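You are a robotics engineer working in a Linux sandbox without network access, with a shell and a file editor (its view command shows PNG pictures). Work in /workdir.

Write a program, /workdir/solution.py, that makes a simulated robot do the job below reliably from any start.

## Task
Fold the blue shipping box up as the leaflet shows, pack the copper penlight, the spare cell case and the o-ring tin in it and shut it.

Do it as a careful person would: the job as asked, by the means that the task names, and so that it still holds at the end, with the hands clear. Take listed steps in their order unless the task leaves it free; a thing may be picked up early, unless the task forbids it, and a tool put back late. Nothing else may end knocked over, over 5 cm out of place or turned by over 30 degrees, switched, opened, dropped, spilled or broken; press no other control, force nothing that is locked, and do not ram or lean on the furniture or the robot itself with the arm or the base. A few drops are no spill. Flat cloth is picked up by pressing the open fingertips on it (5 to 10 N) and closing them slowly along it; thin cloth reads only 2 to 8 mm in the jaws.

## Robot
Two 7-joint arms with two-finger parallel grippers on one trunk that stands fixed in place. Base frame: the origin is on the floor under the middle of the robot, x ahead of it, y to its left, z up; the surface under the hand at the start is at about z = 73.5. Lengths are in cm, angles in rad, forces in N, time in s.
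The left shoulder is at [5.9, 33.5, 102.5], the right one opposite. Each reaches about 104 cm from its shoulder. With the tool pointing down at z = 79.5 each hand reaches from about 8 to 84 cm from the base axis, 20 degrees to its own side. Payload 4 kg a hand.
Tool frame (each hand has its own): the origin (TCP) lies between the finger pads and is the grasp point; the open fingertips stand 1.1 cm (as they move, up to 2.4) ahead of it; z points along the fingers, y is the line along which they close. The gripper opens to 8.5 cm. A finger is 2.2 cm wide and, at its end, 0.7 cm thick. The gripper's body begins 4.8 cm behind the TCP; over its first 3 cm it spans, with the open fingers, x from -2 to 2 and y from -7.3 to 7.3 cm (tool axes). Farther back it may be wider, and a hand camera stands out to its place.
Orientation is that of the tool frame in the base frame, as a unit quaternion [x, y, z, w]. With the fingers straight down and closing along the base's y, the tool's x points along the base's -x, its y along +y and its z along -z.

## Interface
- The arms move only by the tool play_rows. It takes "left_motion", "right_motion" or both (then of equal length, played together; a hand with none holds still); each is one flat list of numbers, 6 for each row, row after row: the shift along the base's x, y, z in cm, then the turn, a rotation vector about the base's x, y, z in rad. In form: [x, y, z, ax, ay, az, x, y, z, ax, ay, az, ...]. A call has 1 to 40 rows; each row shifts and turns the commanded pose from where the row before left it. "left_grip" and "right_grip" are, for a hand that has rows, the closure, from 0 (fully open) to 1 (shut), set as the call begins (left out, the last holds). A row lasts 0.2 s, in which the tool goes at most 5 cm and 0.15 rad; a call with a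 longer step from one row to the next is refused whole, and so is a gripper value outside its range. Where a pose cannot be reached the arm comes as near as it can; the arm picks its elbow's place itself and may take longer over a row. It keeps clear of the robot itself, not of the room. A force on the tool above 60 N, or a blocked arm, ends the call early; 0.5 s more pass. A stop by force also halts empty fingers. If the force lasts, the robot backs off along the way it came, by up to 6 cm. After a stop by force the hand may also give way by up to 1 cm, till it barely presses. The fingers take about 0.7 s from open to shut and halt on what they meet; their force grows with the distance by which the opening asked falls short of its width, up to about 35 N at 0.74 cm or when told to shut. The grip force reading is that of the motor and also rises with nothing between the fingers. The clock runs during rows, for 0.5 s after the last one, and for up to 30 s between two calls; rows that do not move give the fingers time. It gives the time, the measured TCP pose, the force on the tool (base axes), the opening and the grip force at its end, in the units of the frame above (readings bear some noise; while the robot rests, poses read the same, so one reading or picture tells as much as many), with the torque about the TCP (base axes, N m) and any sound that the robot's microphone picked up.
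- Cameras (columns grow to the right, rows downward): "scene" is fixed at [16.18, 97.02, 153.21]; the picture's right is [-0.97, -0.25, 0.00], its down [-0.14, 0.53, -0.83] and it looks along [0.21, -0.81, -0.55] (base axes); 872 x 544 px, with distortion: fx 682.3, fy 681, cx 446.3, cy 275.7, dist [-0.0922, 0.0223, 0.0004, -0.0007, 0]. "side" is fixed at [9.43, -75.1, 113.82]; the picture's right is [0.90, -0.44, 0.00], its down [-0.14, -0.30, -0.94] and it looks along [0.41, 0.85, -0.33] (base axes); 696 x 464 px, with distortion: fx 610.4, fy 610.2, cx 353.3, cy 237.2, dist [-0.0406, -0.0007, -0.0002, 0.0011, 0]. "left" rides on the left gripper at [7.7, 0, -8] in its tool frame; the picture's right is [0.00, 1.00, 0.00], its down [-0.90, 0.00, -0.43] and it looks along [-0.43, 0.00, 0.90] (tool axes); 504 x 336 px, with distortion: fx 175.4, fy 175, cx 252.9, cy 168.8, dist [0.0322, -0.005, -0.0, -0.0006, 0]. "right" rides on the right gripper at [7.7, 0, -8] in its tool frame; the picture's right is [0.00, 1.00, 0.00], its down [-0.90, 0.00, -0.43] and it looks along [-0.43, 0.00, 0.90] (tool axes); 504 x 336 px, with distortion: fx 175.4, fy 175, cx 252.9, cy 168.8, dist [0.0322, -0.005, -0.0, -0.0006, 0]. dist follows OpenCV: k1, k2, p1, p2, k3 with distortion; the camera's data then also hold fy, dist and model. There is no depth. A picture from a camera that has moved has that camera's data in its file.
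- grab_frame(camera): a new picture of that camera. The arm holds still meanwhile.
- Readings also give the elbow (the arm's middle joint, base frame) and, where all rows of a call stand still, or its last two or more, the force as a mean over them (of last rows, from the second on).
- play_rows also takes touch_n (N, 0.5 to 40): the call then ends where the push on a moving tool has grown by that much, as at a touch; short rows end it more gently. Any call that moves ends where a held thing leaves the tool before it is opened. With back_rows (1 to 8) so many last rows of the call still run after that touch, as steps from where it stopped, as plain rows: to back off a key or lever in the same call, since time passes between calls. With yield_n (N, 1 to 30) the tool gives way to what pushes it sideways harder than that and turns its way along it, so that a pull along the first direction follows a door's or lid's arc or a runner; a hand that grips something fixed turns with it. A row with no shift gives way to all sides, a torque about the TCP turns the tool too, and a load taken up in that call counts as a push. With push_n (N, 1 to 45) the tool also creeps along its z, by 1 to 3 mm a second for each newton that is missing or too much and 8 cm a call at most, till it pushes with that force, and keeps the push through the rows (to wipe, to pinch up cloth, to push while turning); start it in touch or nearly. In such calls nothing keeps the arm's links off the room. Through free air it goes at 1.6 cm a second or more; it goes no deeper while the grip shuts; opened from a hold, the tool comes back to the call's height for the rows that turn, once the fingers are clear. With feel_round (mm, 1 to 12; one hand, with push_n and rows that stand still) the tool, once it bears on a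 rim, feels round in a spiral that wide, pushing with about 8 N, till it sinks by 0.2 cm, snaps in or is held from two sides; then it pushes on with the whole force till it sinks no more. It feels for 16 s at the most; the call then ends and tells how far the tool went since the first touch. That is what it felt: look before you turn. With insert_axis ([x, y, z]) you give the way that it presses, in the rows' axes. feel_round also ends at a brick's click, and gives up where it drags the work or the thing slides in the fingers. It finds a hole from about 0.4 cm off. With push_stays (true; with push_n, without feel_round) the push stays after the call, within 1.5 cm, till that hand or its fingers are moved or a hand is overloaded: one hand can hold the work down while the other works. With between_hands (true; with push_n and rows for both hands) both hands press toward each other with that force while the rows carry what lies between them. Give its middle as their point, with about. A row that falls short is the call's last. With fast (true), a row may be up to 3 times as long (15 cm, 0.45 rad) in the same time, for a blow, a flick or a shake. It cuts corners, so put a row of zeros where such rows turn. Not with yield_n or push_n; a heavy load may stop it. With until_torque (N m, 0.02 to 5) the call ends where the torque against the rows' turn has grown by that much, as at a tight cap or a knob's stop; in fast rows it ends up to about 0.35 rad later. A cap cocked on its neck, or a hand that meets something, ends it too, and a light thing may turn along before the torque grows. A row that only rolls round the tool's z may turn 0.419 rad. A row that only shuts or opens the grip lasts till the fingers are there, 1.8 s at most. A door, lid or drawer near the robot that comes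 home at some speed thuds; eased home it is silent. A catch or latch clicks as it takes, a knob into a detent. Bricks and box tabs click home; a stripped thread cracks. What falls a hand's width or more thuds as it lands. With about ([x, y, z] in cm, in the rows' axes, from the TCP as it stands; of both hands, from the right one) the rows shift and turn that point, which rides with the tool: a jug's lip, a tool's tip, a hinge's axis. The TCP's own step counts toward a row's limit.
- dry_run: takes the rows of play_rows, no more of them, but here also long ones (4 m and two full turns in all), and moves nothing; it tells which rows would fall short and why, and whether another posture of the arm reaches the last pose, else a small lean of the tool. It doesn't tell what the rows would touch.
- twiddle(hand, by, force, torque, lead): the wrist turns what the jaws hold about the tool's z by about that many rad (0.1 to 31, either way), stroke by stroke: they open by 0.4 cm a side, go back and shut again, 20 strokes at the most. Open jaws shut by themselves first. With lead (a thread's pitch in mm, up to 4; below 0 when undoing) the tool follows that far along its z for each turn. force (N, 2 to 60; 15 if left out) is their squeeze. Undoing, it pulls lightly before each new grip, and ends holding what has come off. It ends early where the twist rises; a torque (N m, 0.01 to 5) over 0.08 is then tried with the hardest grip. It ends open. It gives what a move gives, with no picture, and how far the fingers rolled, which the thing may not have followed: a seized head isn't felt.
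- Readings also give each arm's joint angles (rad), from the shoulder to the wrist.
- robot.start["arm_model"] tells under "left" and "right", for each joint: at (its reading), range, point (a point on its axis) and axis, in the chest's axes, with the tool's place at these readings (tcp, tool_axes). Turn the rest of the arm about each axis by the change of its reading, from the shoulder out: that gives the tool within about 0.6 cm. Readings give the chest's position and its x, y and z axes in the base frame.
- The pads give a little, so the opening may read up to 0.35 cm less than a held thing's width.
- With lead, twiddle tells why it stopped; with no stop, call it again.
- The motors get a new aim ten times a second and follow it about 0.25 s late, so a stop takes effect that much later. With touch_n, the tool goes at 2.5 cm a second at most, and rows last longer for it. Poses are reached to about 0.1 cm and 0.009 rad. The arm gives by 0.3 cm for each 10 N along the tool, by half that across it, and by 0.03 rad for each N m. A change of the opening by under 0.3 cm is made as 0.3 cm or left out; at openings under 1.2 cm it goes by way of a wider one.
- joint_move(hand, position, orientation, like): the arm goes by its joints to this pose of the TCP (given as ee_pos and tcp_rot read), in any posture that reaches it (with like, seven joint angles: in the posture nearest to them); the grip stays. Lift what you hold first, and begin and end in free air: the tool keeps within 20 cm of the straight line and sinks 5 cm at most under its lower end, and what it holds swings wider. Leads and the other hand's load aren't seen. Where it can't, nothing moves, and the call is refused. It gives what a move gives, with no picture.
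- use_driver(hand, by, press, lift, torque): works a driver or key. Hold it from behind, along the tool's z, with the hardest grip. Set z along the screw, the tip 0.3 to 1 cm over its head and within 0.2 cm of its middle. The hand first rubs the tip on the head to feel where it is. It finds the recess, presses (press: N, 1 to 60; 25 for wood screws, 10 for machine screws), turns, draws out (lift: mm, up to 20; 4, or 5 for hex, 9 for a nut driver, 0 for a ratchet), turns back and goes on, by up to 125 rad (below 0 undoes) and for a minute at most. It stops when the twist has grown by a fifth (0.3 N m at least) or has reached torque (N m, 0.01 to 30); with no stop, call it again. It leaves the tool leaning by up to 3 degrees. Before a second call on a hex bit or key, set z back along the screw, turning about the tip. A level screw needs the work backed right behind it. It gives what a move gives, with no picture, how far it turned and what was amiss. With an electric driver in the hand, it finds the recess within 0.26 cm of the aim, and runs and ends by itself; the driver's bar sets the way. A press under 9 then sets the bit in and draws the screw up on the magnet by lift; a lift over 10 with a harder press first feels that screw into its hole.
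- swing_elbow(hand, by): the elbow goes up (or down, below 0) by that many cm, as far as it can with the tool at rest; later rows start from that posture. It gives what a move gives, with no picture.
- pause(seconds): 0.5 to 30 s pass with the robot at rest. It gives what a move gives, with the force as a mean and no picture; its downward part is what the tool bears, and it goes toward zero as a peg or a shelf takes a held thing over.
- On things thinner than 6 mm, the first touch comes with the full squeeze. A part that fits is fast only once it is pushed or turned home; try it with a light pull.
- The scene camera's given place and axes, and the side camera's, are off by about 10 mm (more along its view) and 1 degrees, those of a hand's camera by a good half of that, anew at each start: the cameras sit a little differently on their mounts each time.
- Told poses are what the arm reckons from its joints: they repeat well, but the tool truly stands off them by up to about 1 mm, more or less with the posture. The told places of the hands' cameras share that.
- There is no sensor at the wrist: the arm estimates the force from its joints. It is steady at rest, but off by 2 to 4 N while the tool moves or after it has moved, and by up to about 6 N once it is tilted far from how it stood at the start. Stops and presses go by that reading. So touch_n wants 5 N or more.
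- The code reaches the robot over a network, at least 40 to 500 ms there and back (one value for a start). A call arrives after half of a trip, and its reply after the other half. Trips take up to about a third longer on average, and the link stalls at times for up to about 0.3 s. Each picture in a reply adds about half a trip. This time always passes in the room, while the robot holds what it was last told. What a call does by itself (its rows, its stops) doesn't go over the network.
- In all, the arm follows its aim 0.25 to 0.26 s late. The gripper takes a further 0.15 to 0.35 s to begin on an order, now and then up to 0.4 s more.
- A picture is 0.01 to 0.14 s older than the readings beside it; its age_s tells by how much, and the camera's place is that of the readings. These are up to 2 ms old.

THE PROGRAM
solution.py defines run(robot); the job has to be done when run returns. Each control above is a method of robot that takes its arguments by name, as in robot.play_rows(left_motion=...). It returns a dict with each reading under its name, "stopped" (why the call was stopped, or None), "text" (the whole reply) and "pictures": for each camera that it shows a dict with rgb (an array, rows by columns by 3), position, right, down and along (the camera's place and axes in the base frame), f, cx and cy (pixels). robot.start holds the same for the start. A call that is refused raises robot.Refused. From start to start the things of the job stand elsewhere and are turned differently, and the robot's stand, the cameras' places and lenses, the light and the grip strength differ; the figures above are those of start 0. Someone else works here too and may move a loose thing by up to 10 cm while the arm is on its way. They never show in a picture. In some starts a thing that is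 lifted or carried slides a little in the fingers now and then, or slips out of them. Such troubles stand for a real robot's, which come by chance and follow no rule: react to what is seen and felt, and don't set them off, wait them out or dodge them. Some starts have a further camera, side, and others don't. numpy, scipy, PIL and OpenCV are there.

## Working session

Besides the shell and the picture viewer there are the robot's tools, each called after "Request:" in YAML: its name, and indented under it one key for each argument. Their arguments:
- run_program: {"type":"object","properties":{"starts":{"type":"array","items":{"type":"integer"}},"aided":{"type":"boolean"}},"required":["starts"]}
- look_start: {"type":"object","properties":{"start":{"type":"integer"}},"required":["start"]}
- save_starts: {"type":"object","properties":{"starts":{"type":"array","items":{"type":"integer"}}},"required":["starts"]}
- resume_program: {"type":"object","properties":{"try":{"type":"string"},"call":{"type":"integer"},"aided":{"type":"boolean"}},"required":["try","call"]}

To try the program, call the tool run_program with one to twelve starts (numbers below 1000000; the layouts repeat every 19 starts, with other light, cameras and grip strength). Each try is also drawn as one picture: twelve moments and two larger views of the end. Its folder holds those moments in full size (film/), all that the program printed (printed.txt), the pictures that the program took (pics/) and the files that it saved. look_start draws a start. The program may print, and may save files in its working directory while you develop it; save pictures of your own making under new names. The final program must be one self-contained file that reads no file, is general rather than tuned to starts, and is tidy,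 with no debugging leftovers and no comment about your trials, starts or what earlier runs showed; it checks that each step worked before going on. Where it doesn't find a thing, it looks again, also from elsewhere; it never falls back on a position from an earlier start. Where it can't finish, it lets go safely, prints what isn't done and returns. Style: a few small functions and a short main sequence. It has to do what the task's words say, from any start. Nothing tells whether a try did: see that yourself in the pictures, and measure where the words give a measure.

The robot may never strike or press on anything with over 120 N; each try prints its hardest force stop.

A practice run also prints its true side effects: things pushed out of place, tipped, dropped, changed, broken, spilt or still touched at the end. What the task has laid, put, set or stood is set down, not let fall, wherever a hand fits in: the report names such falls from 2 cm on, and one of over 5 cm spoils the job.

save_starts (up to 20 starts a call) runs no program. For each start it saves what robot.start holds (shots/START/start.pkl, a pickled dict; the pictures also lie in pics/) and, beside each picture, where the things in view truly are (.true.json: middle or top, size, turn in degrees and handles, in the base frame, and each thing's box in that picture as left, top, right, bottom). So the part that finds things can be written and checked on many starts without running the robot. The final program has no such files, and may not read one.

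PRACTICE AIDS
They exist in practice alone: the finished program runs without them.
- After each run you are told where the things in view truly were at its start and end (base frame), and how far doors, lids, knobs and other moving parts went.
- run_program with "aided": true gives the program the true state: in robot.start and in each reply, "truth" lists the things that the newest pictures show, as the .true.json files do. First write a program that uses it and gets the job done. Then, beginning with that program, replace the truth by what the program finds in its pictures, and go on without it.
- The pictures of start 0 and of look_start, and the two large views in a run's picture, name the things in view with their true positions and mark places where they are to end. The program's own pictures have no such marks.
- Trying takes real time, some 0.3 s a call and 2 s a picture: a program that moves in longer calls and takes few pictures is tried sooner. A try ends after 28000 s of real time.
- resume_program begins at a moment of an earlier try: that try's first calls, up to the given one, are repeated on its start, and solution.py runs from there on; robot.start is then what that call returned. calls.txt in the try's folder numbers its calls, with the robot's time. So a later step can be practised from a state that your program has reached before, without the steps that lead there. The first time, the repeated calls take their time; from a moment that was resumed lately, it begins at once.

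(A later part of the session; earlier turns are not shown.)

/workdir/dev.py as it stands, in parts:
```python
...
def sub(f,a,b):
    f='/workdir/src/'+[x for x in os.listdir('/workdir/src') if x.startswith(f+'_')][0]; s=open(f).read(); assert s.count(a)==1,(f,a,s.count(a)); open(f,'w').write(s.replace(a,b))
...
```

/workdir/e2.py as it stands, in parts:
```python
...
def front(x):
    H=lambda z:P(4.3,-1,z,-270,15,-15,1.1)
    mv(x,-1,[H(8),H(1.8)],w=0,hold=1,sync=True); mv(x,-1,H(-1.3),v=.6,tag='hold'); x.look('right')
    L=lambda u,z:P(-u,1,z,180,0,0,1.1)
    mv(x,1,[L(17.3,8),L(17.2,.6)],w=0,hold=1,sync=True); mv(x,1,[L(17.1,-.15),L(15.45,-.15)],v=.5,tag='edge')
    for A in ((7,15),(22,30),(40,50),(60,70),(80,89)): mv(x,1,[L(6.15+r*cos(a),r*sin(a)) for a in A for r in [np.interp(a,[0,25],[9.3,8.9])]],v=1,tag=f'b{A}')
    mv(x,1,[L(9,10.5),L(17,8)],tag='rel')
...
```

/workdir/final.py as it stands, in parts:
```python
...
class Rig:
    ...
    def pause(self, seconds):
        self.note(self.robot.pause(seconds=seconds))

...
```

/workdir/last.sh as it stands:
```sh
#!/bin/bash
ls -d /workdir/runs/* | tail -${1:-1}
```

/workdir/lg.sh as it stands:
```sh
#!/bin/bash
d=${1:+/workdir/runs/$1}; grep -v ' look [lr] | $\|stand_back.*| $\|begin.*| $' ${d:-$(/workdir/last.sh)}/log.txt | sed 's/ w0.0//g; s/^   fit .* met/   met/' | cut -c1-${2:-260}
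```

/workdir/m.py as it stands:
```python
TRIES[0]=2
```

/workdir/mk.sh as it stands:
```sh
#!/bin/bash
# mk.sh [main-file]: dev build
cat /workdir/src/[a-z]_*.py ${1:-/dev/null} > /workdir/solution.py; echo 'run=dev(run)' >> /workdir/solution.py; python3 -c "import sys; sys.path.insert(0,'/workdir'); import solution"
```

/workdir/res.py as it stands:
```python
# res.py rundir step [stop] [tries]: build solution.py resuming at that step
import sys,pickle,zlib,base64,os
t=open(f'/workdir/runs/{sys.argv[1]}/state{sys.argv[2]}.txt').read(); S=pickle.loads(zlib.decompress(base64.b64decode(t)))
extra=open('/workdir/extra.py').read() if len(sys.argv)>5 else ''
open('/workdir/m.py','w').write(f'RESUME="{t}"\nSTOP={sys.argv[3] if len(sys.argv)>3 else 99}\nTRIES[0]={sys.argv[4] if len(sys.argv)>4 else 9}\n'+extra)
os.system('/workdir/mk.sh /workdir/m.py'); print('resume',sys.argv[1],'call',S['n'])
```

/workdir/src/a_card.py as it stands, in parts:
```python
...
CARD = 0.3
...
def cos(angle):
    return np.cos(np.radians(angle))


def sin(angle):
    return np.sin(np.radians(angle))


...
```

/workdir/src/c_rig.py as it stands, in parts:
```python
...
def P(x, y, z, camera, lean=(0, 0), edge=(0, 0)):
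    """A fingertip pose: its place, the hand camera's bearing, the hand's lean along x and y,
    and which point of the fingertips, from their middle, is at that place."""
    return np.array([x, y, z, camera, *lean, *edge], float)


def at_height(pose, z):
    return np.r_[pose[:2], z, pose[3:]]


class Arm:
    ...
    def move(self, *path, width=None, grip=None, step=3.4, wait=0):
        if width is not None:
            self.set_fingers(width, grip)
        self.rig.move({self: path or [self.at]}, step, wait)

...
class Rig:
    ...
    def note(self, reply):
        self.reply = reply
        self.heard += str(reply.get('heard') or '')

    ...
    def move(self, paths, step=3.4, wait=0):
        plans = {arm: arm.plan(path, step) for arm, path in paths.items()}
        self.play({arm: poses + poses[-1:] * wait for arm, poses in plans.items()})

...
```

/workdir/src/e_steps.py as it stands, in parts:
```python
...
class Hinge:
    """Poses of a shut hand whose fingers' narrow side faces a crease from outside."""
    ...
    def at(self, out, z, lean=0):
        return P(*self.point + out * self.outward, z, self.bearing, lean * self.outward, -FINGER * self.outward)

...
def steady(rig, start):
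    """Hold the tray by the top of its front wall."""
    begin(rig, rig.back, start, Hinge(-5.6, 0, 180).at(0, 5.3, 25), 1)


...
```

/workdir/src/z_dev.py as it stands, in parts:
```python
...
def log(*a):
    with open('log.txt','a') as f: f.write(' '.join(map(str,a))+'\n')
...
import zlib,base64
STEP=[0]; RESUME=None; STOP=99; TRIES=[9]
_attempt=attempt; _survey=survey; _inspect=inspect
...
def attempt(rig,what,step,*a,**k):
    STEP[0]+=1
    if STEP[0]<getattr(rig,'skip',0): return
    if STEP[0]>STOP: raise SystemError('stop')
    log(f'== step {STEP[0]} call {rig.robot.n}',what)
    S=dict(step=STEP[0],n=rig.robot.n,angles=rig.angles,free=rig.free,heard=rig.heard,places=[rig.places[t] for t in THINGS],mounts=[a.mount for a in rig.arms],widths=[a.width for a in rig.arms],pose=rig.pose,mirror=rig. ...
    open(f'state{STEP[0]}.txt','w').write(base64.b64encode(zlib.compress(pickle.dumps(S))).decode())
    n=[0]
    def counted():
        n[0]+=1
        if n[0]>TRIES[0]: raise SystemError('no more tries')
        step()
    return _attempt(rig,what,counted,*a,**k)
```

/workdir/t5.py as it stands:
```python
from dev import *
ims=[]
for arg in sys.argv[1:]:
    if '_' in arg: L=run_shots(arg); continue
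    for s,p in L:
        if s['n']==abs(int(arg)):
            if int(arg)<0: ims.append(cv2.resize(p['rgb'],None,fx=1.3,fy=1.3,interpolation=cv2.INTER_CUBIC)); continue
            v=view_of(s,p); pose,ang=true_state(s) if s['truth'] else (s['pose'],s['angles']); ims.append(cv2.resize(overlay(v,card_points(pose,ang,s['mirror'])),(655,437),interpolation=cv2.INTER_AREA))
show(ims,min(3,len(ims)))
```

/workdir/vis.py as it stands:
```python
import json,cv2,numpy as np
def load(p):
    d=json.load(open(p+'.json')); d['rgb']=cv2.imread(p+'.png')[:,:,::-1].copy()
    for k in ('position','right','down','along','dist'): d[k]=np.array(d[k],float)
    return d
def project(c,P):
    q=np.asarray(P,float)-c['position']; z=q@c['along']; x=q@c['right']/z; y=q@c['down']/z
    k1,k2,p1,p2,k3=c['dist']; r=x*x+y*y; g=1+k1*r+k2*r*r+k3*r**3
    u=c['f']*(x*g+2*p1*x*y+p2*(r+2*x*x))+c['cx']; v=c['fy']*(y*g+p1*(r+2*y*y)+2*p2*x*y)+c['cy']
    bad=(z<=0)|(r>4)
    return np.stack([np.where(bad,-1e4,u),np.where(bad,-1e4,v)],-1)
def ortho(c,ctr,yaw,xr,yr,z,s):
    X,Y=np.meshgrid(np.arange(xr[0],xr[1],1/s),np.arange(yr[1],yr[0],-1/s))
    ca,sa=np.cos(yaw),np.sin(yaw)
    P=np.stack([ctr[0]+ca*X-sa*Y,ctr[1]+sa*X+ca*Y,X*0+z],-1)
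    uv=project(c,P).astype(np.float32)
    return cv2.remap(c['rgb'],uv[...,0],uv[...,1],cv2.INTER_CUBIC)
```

```bash
cd /workdir && ./lg.sh 052_start29 190 | sed -n '/== step 12/,/== step 13/p;/== step 16/,$p'; ./lg.sh 052_start34 190 | sed -n '/== step 16/,$p'; echo; ./lg.sh 047_start26 190 | tail -22
```

```text
== step 12 call 199 raise the back wall
[204] 536s raise_back_wall (oth -6,0,18) b:22.45,-0.05,0.00 F 15,2,5 e10 | FLAP=94
[205] 540s raise_back_wall (oth -7,1,18) b:16.71,-0.02,9.75 F 7,3,10 e10 | LID=59 FLAP=81
[206] 543s raise_back_wall (oth -8,1,19) b:21.61,0.01,2.91 F 2,2,0 e35 | LID=25
[207] 547s raise_back_wall (oth -7,1,18) b:11.93,0.07,1.82 F 4,1,1 e35 | BW=8 LID=43
[208] 553s raise_back_wall (oth -7,0,19) b:6.14,-0.11,4.88 F 5,5,19 e24 | box -0.0,-0.0 1 BW=90 LID=27
[209] 557s raise_back_wall (oth -7,0,19) b:20.31,0.01,10.08 F -1,1,0 e10 | 
[210] 560s stand_back f:-5.24,-0.23,19.98 F -1,-1,0 e11 b:24.90,0.11,20.04 F -1,2,-1 e9 | box 0.2,0.2 -0
   met 0.95
   err 0.04,0.08 0.1 TOP 62/78 BW 47/90 LID 24/26
== step 13 call 212 pack the copper penlight
== step 16 call 274 shut the lid
[281] 707s shut (oth -5,1,18) b:16.98,0.02,9.73 F 1,1,1 e27 | 
[282] 712s shut (oth -5,1,17) b:-2.19,-0.04,9.38 F 1,1,3 e15 | BW=90 LID=62
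[283] 715s shut f:-4.42,0.02,6.29 F -1,-0,1 e25 | FLAP=111
[284] 716s shut b:-2.65,-0.09,8.50 F 3,2,3 e15 | LID=68
[285] 717s shut f:-4.86,-0.05,6.12 F -2,1,2 e25 | FLAP=104
[286] 719s shut b:-3.10,-0.07,7.28 F 4,1,6 e15 | LID=78
[287] 720s shut f:-9.00,0.02,6.20 F -1,-0,1 e26 | FLAP=98
[288] 725s shut b:-3.62,-0.08,5.34 F 5,6,16 e15 | LID=93 FLAP=88
[289] 728s stand_back f:-5.20,-0.24,20.05 F -0,-0,0 e11 b:24.88,0.28,19.99 F -1,1,1 e8 | LID=52 FLAP=80
   met 0.77
   err 0.07,0.01 -0.2 nEb 97/89 TOP 60/78 nW 80/90 fW 82/90 BW 23/91 LID 79/52
[292] 733s begin f:-5.67,-0.02,12.07 F -1,-0,-0 e23 b:20.99,-0.07,12.05 F 0,1,-0 e24 | box 0.1,0.0 0
PRINT shut the lid: the box has moved
   met 0.73
   err 0.09,0.02 -0.2 nEb 97/89 TOP 60/78 nW 75/90 fW 79/90 BW 15/91 LID 84/52
END no more tries
== step 16 call 302 shut the lid
[309] 726s shut b:17.01,0.01,9.75 F 0,0,3 e26 (oth -2,-1,22) | 
[310] 731s shut b:-2.12,0.00,9.57 F 4,1,7 e14 (oth -4,-1,21) | BW=90 LID=61
[311] 734s shut f:-4.32,0.04,6.26 F -1,-2,-5 e25 | FLAP=111
[312] 735s shut b:-2.63,-0.01,8.47 F 3,0,3 e13 | LID=69
[313] 736s shut f:-4.80,-0.01,6.17 F -1,-2,0 e26 | FLAP=103
[314] 738s shut b:-3.07,-0.02,7.34 F 3,1,5 e13 | box 0.1,0.0 -0 LID=78
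[315] 739s shut f:-8.95,0.03,6.30 F -0,-1,-0 e27 | FLAP=98
[316] 743s shut b:-3.63,-0.04,5.30 F 5,3,16 e13 | LID=93 FLAP=88 fS=90
[317] 747s stand_back b:24.91,0.18,20.04 F -2,-0,-0 e7 f:-5.14,-0.18,20.05 F -2,1,-0 e10 | TOP=79 LID=52 FLAP=78 nS=90
   met 0.76
   err -0.19,0.05 -0.3 TOP 52/79 FLAP 69/78 BW 34/91 LID 85/52
[320] 751s begin b:20.98,-0.02,12.09 F 1,0,2 e23 f:-5.57,0.07,12.06 F -1,-0,-1 e22 | box -0.2,0.0 -0
[324] 756s shut b:16.98,0.06,9.79 F 1,0,2 e24 (oth -5,0,25) | BW=50
[325] 761s shut b:-0.52,-0.39,14.15 F 3,1,4 e11 !! stopped: stopped in row 21 (left hand): the force on the tool passed its limit at 63 N (the readings are from after the stop); the commande
PRINT shut the lid: stopped in row 21 (left hand): the force on the tool passed its limit at 63 N (the readings are from after the stop); the commanded pose is now the measured one
[326] 764s stand_back b:24.69,0.15,19.80 F -0,-2,-2 e4 f:-5.15,-0.22,19.84 F -1,-1,-1 e11 | box -1.2,-0.2 -2 LID=53 nW=88
   find copper penlight 43.72,-8.34,176.63 true [43.7, -8.4, 74.8] 0.0 0
   find o-ring tin 50.75,-12.38,90.00 true [50.6, -12.7, 74.7] 31.0 0
   met 0.85
   err -0.24,0.01 -0.3 TOP 51/78 nW 79/88 fW 80/88 FLAP 69/78 BW 30/50 LID 76/53
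END no more tries

[261] 597s set_down b:-0.13,-4.95,1.91 F 0,2,-1 w4.8 | 
[262] 599s set_down b:-0.24,-4.88,0.79 F 2,-1,1 w4.8 | 
[263] 601s let_go b:-0.22,-4.89,0.74 F 2,-1,-1 w5.8 | 
[264] 602s let_go b:-0.24,-4.85,12.02 F 1,0,-0 w5.8 | 
[265] 604s overlook b:-0.04,3.03,13.92 F 2,0,0 w8.5 | 
   find o-ring tin 49.44,3.94,135.00 true [49.5, 4.0, 74.7] -9.0 0
[267] 606s pack b:-0.00,2.98,20.01 F 1,-1,-1 w8.5 | 
   met 0.89
   err -0.23,-0.11 -0.2 fS 91/89 nS 90/89 nEf 87/-1 fEf 86/90 nEb 89/91 fEb 94/90 IW 46/100 TOP 49/79 FW 87/90 nW 101/92 fW 96/93 FLAP 86/79 BW 39/43 LID 39/26
== step 18 call 270 shut the lid
[275] 622s shut (oth -2,-1,19) b:16.92,0.07,9.68 F 2,1,-0 | 
[276] 627s shut (oth -3,-2,19) b:-2.15,-0.06,9.66 F 5,2,8 | BW=90 LID=60 FLAP=77
[277] 631s shut f:-4.35,-0.02,6.21 F -0,-2,-3 | FLAP=113
[278] 632s shut b:-2.72,-0.09,8.46 F 4,-1,3 | LID=68 FLAP=120
[279] 633s shut f:-4.75,-0.03,6.17 F -1,-2,1 | FLAP=111
[280] 635s shut b:-3.12,-0.11,7.37 F 4,0,5 | LID=77 FLAP=115
[281] 638s shut f:-8.92,-0.10,6.22 F 0,-1,0 | LID=79 FLAP=98
[282] 640s shut b:-3.65,-0.12,5.30 F 4,4,17 | LID=93 FLAP=88
[283] 643s shut (oth 4,3,16) | box -0.3,-0.2 0
[284] 646s stand_back f:-10.09,-0.18,20.04 F 1,-1,-1 b:19.85,0.07,19.94 F 3,0,0 | BW=87
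   met 0.98
   err -0.17,-0.16 -0.5 fS 92/90 nS 92/90 nEf 86/-1 fEf 86/90 nEb 89/89 fEb 94/90 IW 46/100 TOP 51/79 FW 88/90 nW 101/92 fW 96/93 FLAP 86/88 BW 89/87 LID 89/92
```

```bash
cd /workdir && grep -n -A24 '^def shut' runs/047_start26/solution.py; grep '^\[28[2-6]\]' runs/047_start26/log.txt; tail -8 runs/047_start26/calls.txt; ls runs/047_start26/film; python3 t5.py 047_start26 -285 -286 052_start29 -290 -291
```

```text
936:def shut(rig):
937-    """Swing the lid over, tuck its flap in behind the front wall and press it home."""
938-    def lid(wall, angle):
939-        slope = wall + angle
940-        x = 6.15 + 4.8 * cos(wall) + 9.8 * cos(slope) + CARD / 2 * sin(slope)
941-        z = CARD / 2 + 4.8 * sin(wall) + 9.8 * sin(slope) - CARD / 2 * cos(slope)
942-        return Hinge(0, 0, 0).at(x, z, np.interp(slope, (60, 110), (35, 20)))
943-
944-    def flap(x, z):
945-        return Hinge(0, 0, 180).at(-x, z, 30)
946-
947-    steady(rig, Hinge(0, 0, 0).at(21, 11, 35))
948-    rig.back.move(lid(30, 18))
949-    rig.back.move(*[lid(*stage) for stage in ((45, 25), (60, 35), (80, 40), (86, 50), (86, 60), (86, 68))], step=1.2)
950-    rig.front.move(flap(-5.8, 5.7), flap(-7.5, 5.9), flap(-7.3, 7.2), flap(-6, 6.9), flap(-4.35, 6.3), step=0.7)
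951-    rig.back.move(lid(87, 73), step=0.6)
952-    rig.front.move(flap(-4.8, 6.1), step=0.6)
953-    rig.back.move(lid(88, 80), step=0.6)
954-    rig.front.move(flap(-9, 6.2), step=1)
955-    rig.back.move(lid(90, 85), lid(90, 90), lid(90, 94), step=0.5)
956-    rig.pause(2)
957-
958-
959-def fold_up(rig):
960-    def fold(what, step, name, rest, least):
[282] 640s shut b:-3.65,-0.12,5.30 F 4,4,17 w0.0 | LID=93 FLAP=88
[283] 643s shut (oth 4,3,16) | box -0.3,-0.2 0
[284] 646s stand_back f:-10.09,-0.18,20.04 F 1,-1,-1 w0.0 b:19.85,0.07,19.94 F 3,0,0 w0.0 | BW=87
[285] 0s inspect look l | 
[286] 0s inspect look r | 
279 633.2 s play_rows
280 634.7 s play_rows
281 637.5 s play_rows
282 639.8 s play_rows
283 642.8 s pause
284 646.1 s play_rows
285 646.5 s grab_frame
286 647.3 s grab_frame
00_379s.png
01_400s.png
02_423s.png
03_446s.png
04_471s.png
05_498s.png
06_498s.png
07_525s.png
08_555s.png
09_586s.png
10_618s.png
11_648s.png
```

View /tmp/m.png

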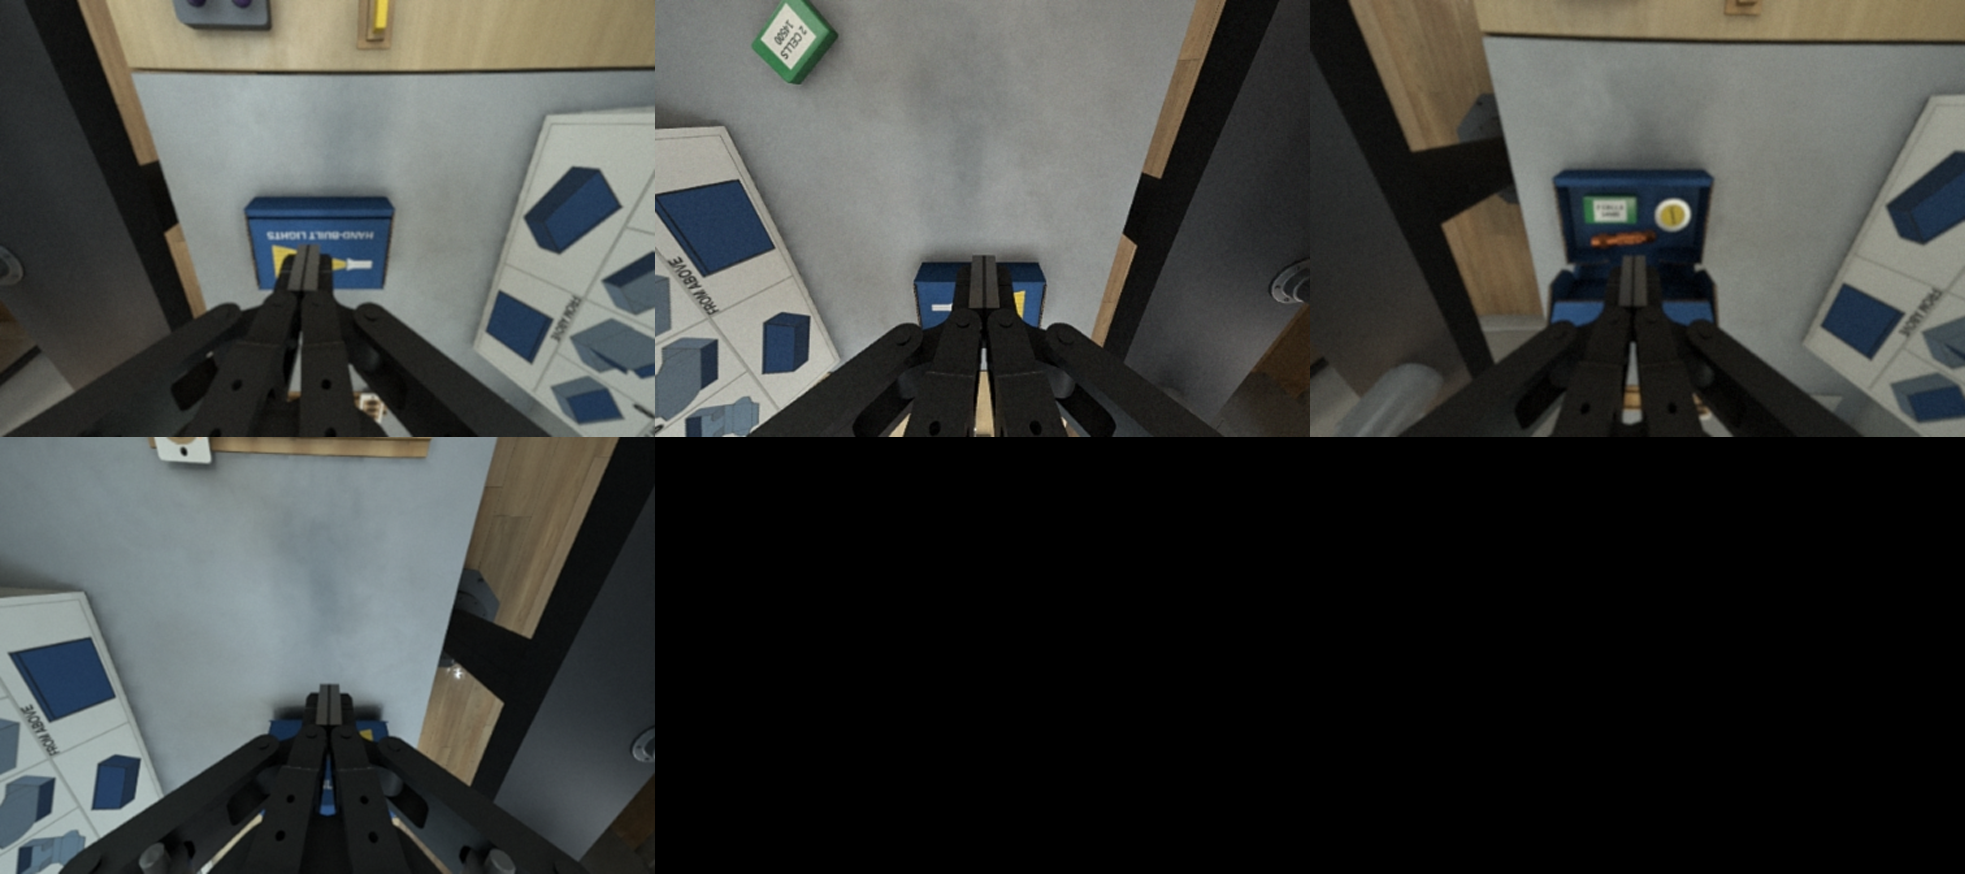

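```bash
cd /workdir && cat > extra.py <<'E'
_shut=shut
def peek(rig):
    T=rig.robot.fresh; log('      ',*[f"{k}={T[k]['now']}" for k in ('back wall','lid','lid flap','left lid wing','right lid wing') if k in T], T.get('lid',{}).get('centre'))
def shut(rig):
    _shut(rig); a=rig.back; p=a.at.copy(); peek(rig)
    a.move(p+P(0,0,-0.7,0),step=.3,wait=5); peek(rig)
    rig.note(rig.robot.pause(seconds=10)); peek(rig)
    for z in (5.0,5.3,5.5,5.8,6.2,6.8,7.5,8.5,10):
        a.move(at_height(p,z),step=.15,wait=2); peek(rig)
    raise SystemError('x')
E
python3 res.py 052_start29 16 16 1 x
```

```text
resume 052_start29 call 274
```

Request:
resume_program:
  try: "052_start29"
  call: 274
  aided: true

```text
start 29: the program ran to its end; ended at 687 s after 0 calls; force stops 0; side effects: none; picture: runs/053_start29/film.png
truly, at the start (base frame, cm): blue shipping box middle [54.1, -3.6, 73.6], turned -117.0 degrees; copper penlight middle [71.9, 15.4, 74.5], turned 86.0 degrees; blue shipping box inside top [54.3, -3.6, 73.8], turned -117.0 degrees; spare cell case middle [59.8, -27.7, 74.4], turned 5.0 degrees; o-ring tin middle [44.6, -29.4, 74.4], turned 175.0 degrees; blue shipping box right back ear middle [56.4, -17.7, 73.6], turned to 0.0 degrees (shut 90.0, open 0.0); blue shipping box right side middle [48.8, -13.8, 73.6], turned to 0.0 degrees (shut 90.0, open 0.0); blue shipping box left front ear middle [51.7, 10.7, 73.6], turned to -0.0 degrees (shut 90.0, open 0.0); blue shipping box inner wall middle [41.7, 2.9, 73.6], turned to -0.0 degrees (shut 90.0, open 0.0); blue shipping box wall top middle [44.1, 1.6, 73.6], turned to -0.0 degrees (shut 90.0, open 0.0); blue shipping box right lid wing middle [64.3, -20.6, 73.6],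 turned to 0.0 degrees (shut 90.0, open 0.0); blue shipping box front wall middle [46.5, 0.4, 73.6], turned to -0.0 degrees (shut 90.0, open 0.0); blue shipping box right front ear middle [41.0, -9.8, 73.6], turned to -0.0 degrees (shut 90.0, open 0.0); ribbed parts rest middle [55.0, -41.5, 74.1], turned -90.0 degrees; blue shipping box left side middle [59.4, 6.7, 73.6], turned to 0.0 degrees (shut 90.0, open 0.0); blue shipping box back wall middle [61.7, -7.5, 73.6], turned to -0.0 degrees (shut 90.0, open 0.0)
truly, at the end (base frame, cm): blue shipping box middle [49.8, 5.1, 73.6], turned -179.0 degrees; copper penlight middle [48.5, 1.2, 74.8], turned -83.0 degrees; blue shipping box inside top [49.8, 4.9, 73.8], turned -179.0 degrees; spare cell case middle [46.6, 6.1, 74.7], turned -89.0 degrees; o-ring tin middle [55.1, 5.5, 74.7], turned 104.0 degrees; blue shipping box lid flap middle [50.0, -6.9, 88.5], turned to 79.8 degrees (shut 90.0, open 0.0); blue shipping box wall top middle [49.7, 10.9, 78.5], turned to 78.4 degrees (shut 90.0, open 0.0); blue shipping box lid middle [50.0, -6.6, 82.3], turned to 25.8 degrees (shut 90.0, open 0.0); blue shipping box inner wall middle [49.7, 10.5, 76.2], turned to 100.5 degrees (shut 90.0, open 0.0); blue shipping box front wall middle [49.7, 11.2, 76.1], turned to 89.5 degrees (shut 90.0, open 0.0); blue shipping box left front ear middle [56.0, 11.0, 76.1], turned to 89.6 degrees (shut 90.0, open 0.0); blue shipping box right front ear middle [43.4, 10.8, 76.1], turned to 89.6 degrees (shut 90.0, open 0.0); blue shipping box right lid wing middle [41.3, -5.2, 83.1], turned to 89.8 degrees (shut 90.0, open 0.0); blue shipping box left lid wing middle [58.7, -4.9, 83.1], turned to 90.4 degrees (shut 90.0, open 0.0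); blue shipping box left side middle [59.0, 5.2, 76.1], turned to 88.7 degrees (shut 90.0, open 0.0); blue shipping box right side middle [40.6, 4.9, 76.1], turned to 88.7 degrees (shut 90.0, open 0.0)
truly, parts that move: blue shipping box right back ear turns from 90 (shut) to 0 (open) degrees: 0 at the start, -2.7 to 162.4 on the way, 88.9 at the end; blue shipping box right side turns from 90 (shut) to 0 (open) degrees: 0 at the start, 0 to 135.8 on the way, 88.7 at the end; blue shipping box left front ear turns from 90 (shut) to 0 (open) degrees: -0 at the start, -1.4 to 163.2 on the way, 89.6 at the end; blue shipping box inner wall turns from 90 (shut) to 0 (open) degrees: -0 at the start, -0.1 to 129.4 on the way, 100.5 at the end; blue shipping box wall top turns from 90 (shut) to 0 (open) degrees: -0 at the start, -0 to 80.2 on the way, 78.4 at the end; blue shipping box right lid wing turns from 90 (shut) to 0 (open) degrees: 0 at the start, 0 to 158.4 on the way, 89.8 at the end; blue shipping box front wall turns from 90 (shut) to 0 (open) degrees: -0 at the start, -0.1 to 93.5 on the way, 89.5 at the end; blue shipping box right front ear turns from 90 (shut) to 0 (open) degrees: -0 at the start, -2.7 to 160.8 on the way, 89.6 at the end
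```

```bash
cd /workdir; ./lg.sh "" 170 | tail -34; ./lg.sh 052_start34 170 | sed -n '/== step 7/,/== step 9/p'
```

```text
== step 7 call 122 crease the inner wall
[128] 323s lift_edge (oth 7,2,26) f:-16.37,0.02,-0.02 F -16,-1,5 e10 | 
[129] 326s lift_edge (oth 7,2,26) f:-13.73,0.02,4.19 F -8,1,8 e11 | TOP=12 IW=54
[130] 333s crease (oth 7,2,26) f:-8.66,0.03,3.61 F -10,-1,6 e22 | IW=123
[131] 335s crease (oth 7,2,26) f:-15.33,0.04,5.34 F -1,-0,-2 e11 | TOP=2 IW=70
   met 0.99
   err -0.21,0.03 0.3 IW 73/70
== step 8 call 134 lock the front wall
[140] 362s raise_front_wall (oth 5,0,29) f:-12.05,-0.04,0.26 F -2,-2,-1 e10 | IW=88
[141] 364s lift_edge (oth 6,0,30) f:-11.87,-0.06,-0.00 F -23,-0,7 e10 | TOP=4 IW=92
[142] 367s lift_edge (oth 8,2,31) f:-8.45,-0.00,3.68 F -5,0,1 e11 | box 0.1,0.0 0 FW=66 TOP=2 IW=71
[143] 369s raise_front_wall (oth 8,1,31) f:-15.21,0.04,10.06 F -1,1,-1 e11 | FW=37
[144] 374s raise_front_wall (oth 7,1,30) f:-12.08,-2.52,2.03 F 0,-1,-2 w1.5 e38 | 
[145] 376s raise_front_wall (oth 7,1,30) f:-7.43,-2.58,3.98 F -3,-1,-0 w1.5 e37 | FW=90 IW=67 nEf=96 fEf=98
[146] 378s raise_front_wall (oth 7,1,30) f:-7.36,-2.46,3.86 F -3,-1,-2 w3.2 e37 | FW=94 nEf=106 fEf=105
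[147] 379s raise_front_wall (oth 6,1,30) f:-6.97,-2.47,3.95 F -1,-2,-0 w4.5 e37 | FW=83 IW=77 nEf=89 fEf=89
[148] 382s raise_front_wall (oth 6,1,30) f:-6.31,-2.52,3.25 F 3,0,17 w4.7 e37 | FW=88 IW=80 nEf=96 fEf=97
[149] 383s raise_front_wall (oth 6,1,29) f:-6.16,-2.58,3.17 F 2,3,31 w4.5 e37 | IW=86 nS=77 fS=76
[150] 384s raise_front_wall (oth 6,0,28) f:-5.99,-2.60,2.91 F 4,1,27 w4.0 e36 | IW=102 nS=80 nEf=89 fS=83
[151] 386s raise_front_wall (oth 6,1,29) f:-5.97,-2.67,3.02 F 4,0,22 w3.1 e32 | TOP=12 IW=111 nS=82 fEf=90
[152] 387s raise_front_wall (oth 6,1,30) f:-5.87,-2.74,3.37 F 2,1,22 w2.6 e25 | box -0.1,0.0 0 TOP=19 IW=114
[153] 389s lock_tabs (oth 6,1,29) f:-5.52,-2.75,2.97 F -1,2,26 w1.8 e20 | TOP=40 IW=118 nS=86 fS=86
[154] 392s lock_tabs b:-5.47,3.99,6.46 F -1,-1,-1 e6 (oth -2,-2,7) | FW=90 TOP=58 IW=120
[155] 395s lock_tabs b:-5.69,3.97,5.26 F 3,3,17 e6 | box -0.1,0.0 0 tilt1 TOP=61 IW=119
[156] 397s lock_tabs b:-5.70,3.96,5.15 F 5,4,23 e6 | TOP=69 IW=111 nS=88 fS=88
[157] 398s lock_tabs b:-5.70,3.95,5.08 F 6,5,28 e6 | TOP=79 IW=102
[158] 399s lock_tabs b:-5.52,4.05,9.00 F -1,-1,-4 e6 | box -0.0,0.1 0
[159] 402s let_go f:-5.79,-2.53,1.49 F -1,-1,-1 w3.0 e20 | TOP=74 IW=105
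[160] 404s let_go (oth 4,5,45) f:-6.59,-2.37,9.60 F -4,-6,-48 w3.0 e19 | 
PRINT lock the front wall: the tabs did not click
   met 0.94
   err -0.21,0.05 0.3 IW 78/105 FW 95/90
[164] 413s begin f:-10.38,-0.20,20.05 F -0,0,-2 w3.0 e9 | box -0.2,0.1 0
[169] 421s raise_front_wall (oth 5,2,30) f:-12.08,-0.01,0.20 F -2,-1,-2 e9 | 
[170] 423s lift_edge (oth 5,2,30) f:-10.35,-0.05,-0.00 F -3,1,3 e9 | 
[171] 425s lift_edge (oth 5,2,30) f:-8.28,0.04,3.69 F 1,-1,-2 e10 | 
[172] 428s raise_front_wall (oth 5,2,30) f:-15.22,-0.06,9.95 F -1,-1,-3 e10 | 
[173] 433s raise_front_wall (oth 5,2,30) f:-12.09,-2.55,1.90 F -1,1,-0 w1.5 e37 | 
[174] 436s raise_front_wall (oth 4,2,30) f:-7.41,-2.48,4.13 F -5,2,1 w1.6 e37 | TOP=70 IW=108
[175] 437s raise_front_wall (oth 5,2,30) f:-7.21,-2.48,4.00 F -1,-1,0 w3.0 e37 | FW=80 TOP=41 IW=70 nS=84 fS=84
[176] 438s raise_front_wall (oth 5,2,29) f:-6.90,-2.49,3.93 F -3,-0,2 w4.4 e37 | FW=84 IW=68
[177] 440s raise_front_wall (oth 5,2,29) f:-6.80,-2.51,2.48 F -4,-0,3 w4.4 e37 | FW=82 TOP=38 nS=82 fS=82
[178] 442s raise_front_wall f:-6.60,-2.47,1.61 F -1,0,-0 w3.9 e37 !! stopped: stopped in row 5 (right hand): the held thing left the tool; the commanded pose is now the m
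[179] 443s raise_front_wall b:4.21,1.01,0.20 F 7,3,31 e2 f:-6.58,-2.52,1.59 F -2,2,1 w3.9 e37 | 
[180] 445s raise_front_wall (oth 7,2,31) f:-6.58,-2.55,1.43 F -2,-1,1 w3.0 e36 | FW=88 TOP=46 IW=98
[181] 447s raise_front_wall (oth 7,2,32) f:-6.42,-2.54,1.89 F 0,-0,-0 w2.6 e30 | TOP=52
[182] 448s raise_front_wall (oth 7,2,31) f:-6.49,-2.55,2.03 F -1,-1,1 w1.8 e24 | TOP=56 IW=108 nS=87 fS=87
[183] 450s lock_tabs (oth 7,2,32) f:-6.08,-2.57,1.85 F -6,1,4 w0.9 e19 | FW=90 TOP=65 IW=115
[184] 453s lock_tabs b:-5.55,3.97,6.34 F -1,-2,-1 e4 | box -0.0,0.1 0
[185] 456s lock_tabs b:-5.42,3.87,5.09 F 2,1,17 e5 | box -0.1,0.1 0 tilt1 TOP=71 IW=109
[186] 458s lock_tabs b:-5.45,3.85,4.99 F 4,2,23 e5 | TOP=78 IW=103
[187] 459s lock_tabs b:-5.51,3.83,4.94 F 6,3,28 e5 !! heard: click, click | box -0.1,0.1 0 tilt2 TOP=80 IW=100
[188] 460s lock_tabs b:-5.47,3.89,9.09 F -2,-1,-3 e5 | box -0.0,0.1 0
[189] 462s lock_tabs f:-10.90,-2.57,1.52 F -0,-1,-1 w1.0 e19 | box -5.1,0.0 0
[190] 465s let_go f:-5.84,-2.49,1.49 F 2,-1,-1 w3.0 e19 | box -0.0,0.0 0
[191] 467s let_go f:-5.83,-2.49,12.03 F -0,-1,-2 w3.0 e18 | 
   met 0.91
   err -0.11,0.08 0.1 TOP 60/79
== step 9 call 194 fold a lid winggrep: /workdir/runs/053_start29/log.txt: No such file or directory
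```

```bash
cd /workdir && python3 - <<'E'
from dev import *
sub('z',"    STEP[0]+=1\n","    STEP[0]={'pack the copper penlight':13,'pack the spare cell case':14,'pack the o-ring tin':15,'shut the lid':16}.get(what,STEP[0]+1)\n")
sub('z',"if STEP[0]<getattr(rig,'skip',0): return","if STEP[0]<getattr(rig,'skip',0) or STEP[0] in OMIT: return\n    rig.skip=0")
sub('z',"STEP=[0];","OMIT=[]; STEP=[0];")
E
python3 res.py 052_start29 16 16 1 x; ./lg.sh 052_start29 170 | sed -n '/== step 7/,/== step 9/p'
```

```text
resume 052_start29 call 274
== step 7 call 121 crease the inner wall
[127] 342s lift_edge f:-16.16,0.04,-0.04 F -11,1,5 e11 (oth 7,3,28) | 
[128] 344s lift_edge f:-13.74,-0.01,4.19 F -9,2,6 e11 (oth 7,3,28) | TOP=24 IW=39
[129] 352s crease f:-8.64,0.00,3.61 F -7,2,7 e21 (oth 7,3,27) | IW=111
[130] 354s crease f:-15.34,0.03,5.39 F -0,-2,1 e11 (oth 6,3,27) | TOP=10 IW=63
   met 0.99
   err 0.12,0.06 -0.5 IW 76/63
== step 8 call 133 lock the front wall
[139] 382s raise_front_wall f:-12.07,0.03,0.25 F -1,-1,-0 e11 (oth 7,4,31) | IW=77
[140] 383s lift_edge f:-11.60,0.01,-0.03 F -18,2,5 e11 (oth 8,4,30) | TOP=13 IW=84
[141] 386s lift_edge f:-9.13,-0.06,4.30 F -15,4,16 e11 (oth 9,3,30) | box 0.2,0.1 0 FW=54 IW=64
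[142] 388s raise_front_wall f:-15.21,0.03,10.06 F 0,0,1 e11 (oth 9,4,31) | FW=36 TOP=10
[143] 394s raise_front_wall f:-12.01,-2.45,2.06 F -1,-0,1 w1.5 e36 (oth 8,3,31) | 
[144] 396s raise_front_wall f:-7.42,-2.59,3.92 F -4,-1,1 w1.5 e35 (oth 8,3,31) | FW=88 IW=61 fEf=95 nEf=93
[145] 398s raise_front_wall f:-7.31,-2.53,3.87 F -5,-0,-1 w3.2 e35 (oth 8,3,31) | FW=94 fS=74 fEf=102 nEf=103
[146] 399s raise_front_wall f:-7.01,-2.54,3.92 F -3,-0,2 w4.5 e35 (oth 8,3,30) | FW=84 IW=67 fEf=90 nEf=89
[147] 401s raise_front_wall f:-6.37,-2.53,3.22 F 2,2,14 w4.6 e35 (oth 8,3,30) | FW=87 IW=74 fEf=96 nEf=94
[148] 404s raise_front_wall f:-6.07,-2.62,2.56 F 2,2,19 w4.2 e35 (oth 8,3,30) | IW=90 fS=81 nS=81
[149] 405s raise_front_wall f:-6.19,-2.63,1.66 F 3,-3,5 w3.2 e34 (oth 8,3,30) | TOP=18 IW=120 fS=87 fEf=89 nS=87 nEf=89
[150] 407s raise_front_wall f:-6.20,-2.62,2.02 F 2,-3,4 w2.5 e29 (oth 6,2,30) | FW=90 IW=129
[151] 408s raise_front_wall f:-6.00,-2.66,2.45 F 3,-2,7 w1.9 e23 (oth 6,3,30) | TOP=27
[152] 410s lock_tabs f:-5.61,-2.70,2.20 F -1,0,10 w1.1 e17 (oth 7,2,30) | TOP=52 IW=123
[153] 413s lock_tabs b:-5.55,4.04,6.53 F -1,1,0 e6 | TOP=58 IW=120
[154] 416s lock_tabs b:-5.65,3.93,5.25 F 3,4,18 e6 | box 0.0,-0.0 0 tilt1 TOP=61
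[155] 418s lock_tabs b:-5.64,3.93,5.16 F 4,5,24 e6 | TOP=70 IW=110
[156] 420s lock_tabs b:-5.73,3.91,5.07 F 5,6,29 e6 | TOP=80 IW=101 fS=89 nS=89
[157] 421s lock_tabs b:-5.51,3.97,8.98 F -1,1,-1 e6 !! heard: click, click | box 0.0,0.1 -1
[158] 424s lock_tabs f:-10.85,-2.57,1.47 F 0,2,0 w1.0 e18 | box -5.1,0.0 0
[159] 426s let_go f:-5.85,-2.53,1.42 F 1,1,1 w3.0 e18 | box 0.0,0.1 -1
[160] 427s let_go f:-5.75,-2.55,12.01 F -0,-1,-1 w3.0 e17 | 
   met 0.92
   err 0.09,0.19 0.7 TOP 62/79 FW 83/90
== step 9 call 163 fold a lid wing
```

Request:
resume_program:
  try: "052_start29"
  call: 274
  aided: true

```text
start 29: the program ran to its end; ended at 757 s after 25 calls; force stops 0; side effects: none; picture: runs/054_start29/film.png
truly, at the start (base frame, cm): blue shipping box middle [54.1, -3.6, 73.6], turned -117.0 degrees; copper penlight middle [71.9, 15.4, 74.5], turned 86.0 degrees; blue shipping box inside top [54.3, -3.6, 73.8], turned -117.0 degrees; spare cell case middle [59.8, -27.7, 74.4], turned 5.0 degrees; o-ring tin middle [44.6, -29.4, 74.4], turned 175.0 degrees; blue shipping box right back ear middle [56.4, -17.7, 73.6], turned to 0.0 degrees (shut 90.0, open 0.0); blue shipping box right side middle [48.8, -13.8, 73.6], turned to 0.0 degrees (shut 90.0, open 0.0); blue shipping box left front ear middle [51.7, 10.7, 73.6], turned to -0.0 degrees (shut 90.0, open 0.0); blue shipping box inner wall middle [41.7, 2.9, 73.6], turned to -0.0 degrees (shut 90.0, open 0.0); blue shipping box wall top middle [44.1, 1.6, 73.6], turned to -0.0 degrees (shut 90.0, open 0.0); blue shipping box right lid wing middle [64.3, -20.6, 73.6], turned to 0.0 degrees (shut 90.0, open 0.0); blue shipping box front wall middle [46.5, 0.4, 73.6], turned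 to -0.0 degrees (shut 90.0, open 0.0); blue shipping box right front ear middle [41.0, -9.8, 73.6], turned to -0.0 degrees (shut 90.0, open 0.0); ribbed parts rest middle [55.0, -41.5, 74.1], turned -90.0 degrees; blue shipping box left side middle [59.4, 6.7, 73.6], turned to 0.0 degrees (shut 90.0, open 0.0); blue shipping box back wall middle [61.7, -7.5, 73.6], turned to -0.0 degrees (shut 90.0, open 0.0)
truly, at the end (base frame, cm): blue shipping box middle [49.9, 5.1, 73.6], turned -179.0 degrees; copper penlight middle [48.6, 1.3, 74.8], turned -83.0 degrees; blue shipping box inside top [49.9, 5.0, 73.8], turned -179.0 degrees; spare cell case middle [46.7, 6.1, 74.7], turned -89.0 degrees; o-ring tin middle [55.2, 5.6, 74.7], turned 104.0 degrees; blue shipping box wall top middle [49.8, 11.0, 78.5], turned to 78.2 degrees (shut 90.0, open 0.0); blue shipping box front wall middle [49.8, 11.3, 76.1], turned to 89.5 degrees (shut 90.0, open 0.0); blue shipping box lid middle [49.9, 4.4, 78.4], turned to 93.3 degrees (shut 90.0, open 0.0); blue shipping box inner wall middle [49.8, 10.6, 76.2], turned to 100.7 degrees (shut 90.0, open 0.0); blue shipping box lid flap middle [49.8, 10.1, 76.3], turned to 86.4 degrees (shut 90.0, open 0.0); blue shipping box back wall middle [50.1, -1.1, 76.1], turned to 87.4 degrees (shut 90.0, open 0.0); blue shipping box right lid wing middle [41.2, 4.5, 76.6], turned to 89.7 degrees (shut 90.0, open 0.0); blue shipping box left lid wing middle [58.6, 4.8, 76.6], turned to 90.4 degrees (shut 90.0, open 0.0); blue shipping box right side middle [40.8, 4.9, 76.1], turned to 89.6 degrees (shut 90.0, open 0.0); blue shipping box left side middle [59.1, 5.3, 76.1], turned to 89.6 degrees (shut 90.0, open 0.0); blue shipping box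 right back ear middle [43.6, -0.9, 76.1], turned to 89.4 degrees (shut 90.0, open 0.0)
truly, parts that move: blue shipping box right back ear turns from 90 (shut) to 0 (open) degrees: 0 at the start, 0 to 90 on the way, 89.4 at the end; blue shipping box right side turns from 90 (shut) to 0 (open) degrees: 0 at the start, 0 to 89.6 on the way, 89.6 at the end; blue shipping box left front ear turns from 90 (shut) to 0 (open) degrees: -0 at the start, -0 to 89.6 on the way, 89.6 at the end; blue shipping box inner wall turns from 90 (shut) to 0 (open) degrees: -0 at the start, -0 to 100.7 on the way, 100.7 at the end; blue shipping box wall top turns from 90 (shut) to 0 (open) degrees: -0 at the start, -0 to 78.4 on the way, 78.2 at the end; blue shipping box right lid wing turns from 90 (shut) to 0 (open) degrees: 0 at the start, 0 to 89.8 on the way, 89.7 at the end; blue shipping box front wall turns from 90 (shut) to 0 (open) degrees: -0 at the start, -0 to 90.5 on the way, 89.5 at the end; blue shipping box right front ear turns from 90 (shut) to 0 (open) degrees: -0 at the start, -0 to -0 on the way, -0 at the end
```

```bash
cd /workdir; ./lg.sh "" 170 | tail -26
```

```text
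[287] 720s shut f:-9.05,0.12,6.26 F -0,-1,0 e26 | FLAP=98
[288] 724s shut b:-3.64,-0.05,5.33 F 6,6,16 e15 | LID=93 FLAP=88
       back wall=90.6 lid=92.8 lid flap=87.5 left lid wing=90.4 right lid wing=89.7 [49.9, 4.6, 78.1]
[289] 726s shut b:-3.66,-0.06,5.31 F 8,8,27 e15 | 
       back wall=90.6 lid=92.8 lid flap=87.5 left lid wing=90.4 right lid wing=89.7 [49.9, 4.6, 78.1]
[290] 737s shut (oth 7,7,26) | 
       back wall=90.6 lid=92.8 lid flap=87.5 left lid wing=90.4 right lid wing=89.7 [49.9, 4.7, 78.1]
[291] 740s shut b:-3.71,-0.11,5.36 F 1,1,6 e15 | 
       back wall=90.4 lid=93.0 lid flap=87.3 left lid wing=90.4 right lid wing=89.7 [49.9, 4.7, 78.1]
[292] 742s shut b:-3.66,-0.01,5.38 F 0,1,3 e15 | 
       back wall=90.2 lid=93.2 lid flap=87.0 left lid wing=90.4 right lid wing=89.7 [49.9, 4.6, 78.1]
[293] 743s shut b:-3.62,0.05,5.49 F 2,2,0 e15 | 
       back wall=88.9 lid=93.6 lid flap=86.4 left lid wing=90.4 right lid wing=89.7 [49.9, 4.5, 78.2]
[294] 745s shut b:-3.62,0.04,5.79 F 1,2,-1 e15 | BW=87
       back wall=87.4 lid=93.3 lid flap=86.4 left lid wing=90.4 right lid wing=89.7 [49.9, 4.4, 78.4]
[295] 747s shut b:-3.62,0.02,6.22 F 1,2,-1 e15 | 
       back wall=87.4 lid=93.3 lid flap=86.4 left lid wing=90.4 right lid wing=89.7 [49.9, 4.4, 78.4]
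[296] 749s shut b:-3.60,0.03,6.81 F 1,1,0 e15 | 
       back wall=87.4 lid=93.3 lid flap=86.4 left lid wing=90.4 right lid wing=89.7 [49.9, 4.4, 78.4]
[297] 751s shut b:-3.59,0.04,7.47 F 0,2,-0 e15 | 
       back wall=87.4 lid=93.3 lid flap=86.4 left lid wing=90.4 right lid wing=89.7 [49.9, 4.4, 78.4]
[298] 754s shut b:-3.61,-0.02,8.53 F 2,2,-1 e15 | 
       back wall=87.4 lid=93.3 lid flap=86.4 left lid wing=90.4 right lid wing=89.7 [49.9, 4.4, 78.4]
[299] 757s shut b:-3.58,0.00,10.00 F 1,1,-0 e15 | 
       back wall=87.4 lid=93.3 lid flap=86.4 left lid wing=90.4 right lid wing=89.7 [49.9, 4.4, 78.4]
END x
```

```bash
cd /workdir && cat > extra.py <<'E'
def peek(rig):
    T=rig.robot.fresh; log('      ',*[f"{k}={T[k]['now']}" for k in ('back wall','lid','lid flap') if k in T])
def shut(rig):
    def lid(wall, angle):
        slope = wall + angle
        x = 6.15 + 4.8 * cos(wall) + 9.8 * cos(slope) + CARD / 2 * sin(slope)
        z = CARD / 2 + 4.8 * sin(wall) + 9.8 * sin(slope) - CARD / 2 * cos(slope)
        return Hinge(0, 0, 0).at(x, z, np.interp(slope, (60, 110), (35, 20)))
    def flap(x, z):
        return Hinge(0, 0, 180).at(-x, z, 30)
    steady(rig, Hinge(0, 0, 0).at(21, 11, 35))
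    rig.back.move(lid(30, 18))
    rig.back.move(*[lid(*stage) for stage in ((45, 25), (60, 35), (80, 40), (86, 50), (86, 60), (86, 68))], step=1.2)
    rig.front.move(flap(-5.8, 5.7), flap(-7.5, 5.9), flap(-7.3, 7.2), flap(-6, 6.9), flap(-4.35, 6.3), step=0.7)
    rig.back.move(lid(87, 73), step=0.6)
    rig.front.move(flap(-4.8, 6.1), step=0.6)
    rig.back.move(lid(88, 80), step=0.6)
    rig.front.move(flap(-9, 6.2), step=1)
    a=rig.back
    for ang in (82,85,87,89,91):
        a.move(lid(90,ang),step=.4,wait=2); peek(rig)
        a.move(a.at+P(0,0,.5,0),step=.1,wait=2); peek(rig)
    a.move(lid(90,94),step=.4,wait=2); peek(rig)
    a.move(at_height(a.at,6),step=.15,wait=2); peek(rig)
    a.move(lid(90,94),step=.4,wait=2); peek(rig)
    a.move(at_height(a.at,7.3),wait=2); peek(rig)
    raise SystemError('x')
E
python3 res.py 052_start29 16 16 1 x
```

```text
resume 052_start29 call 274
```

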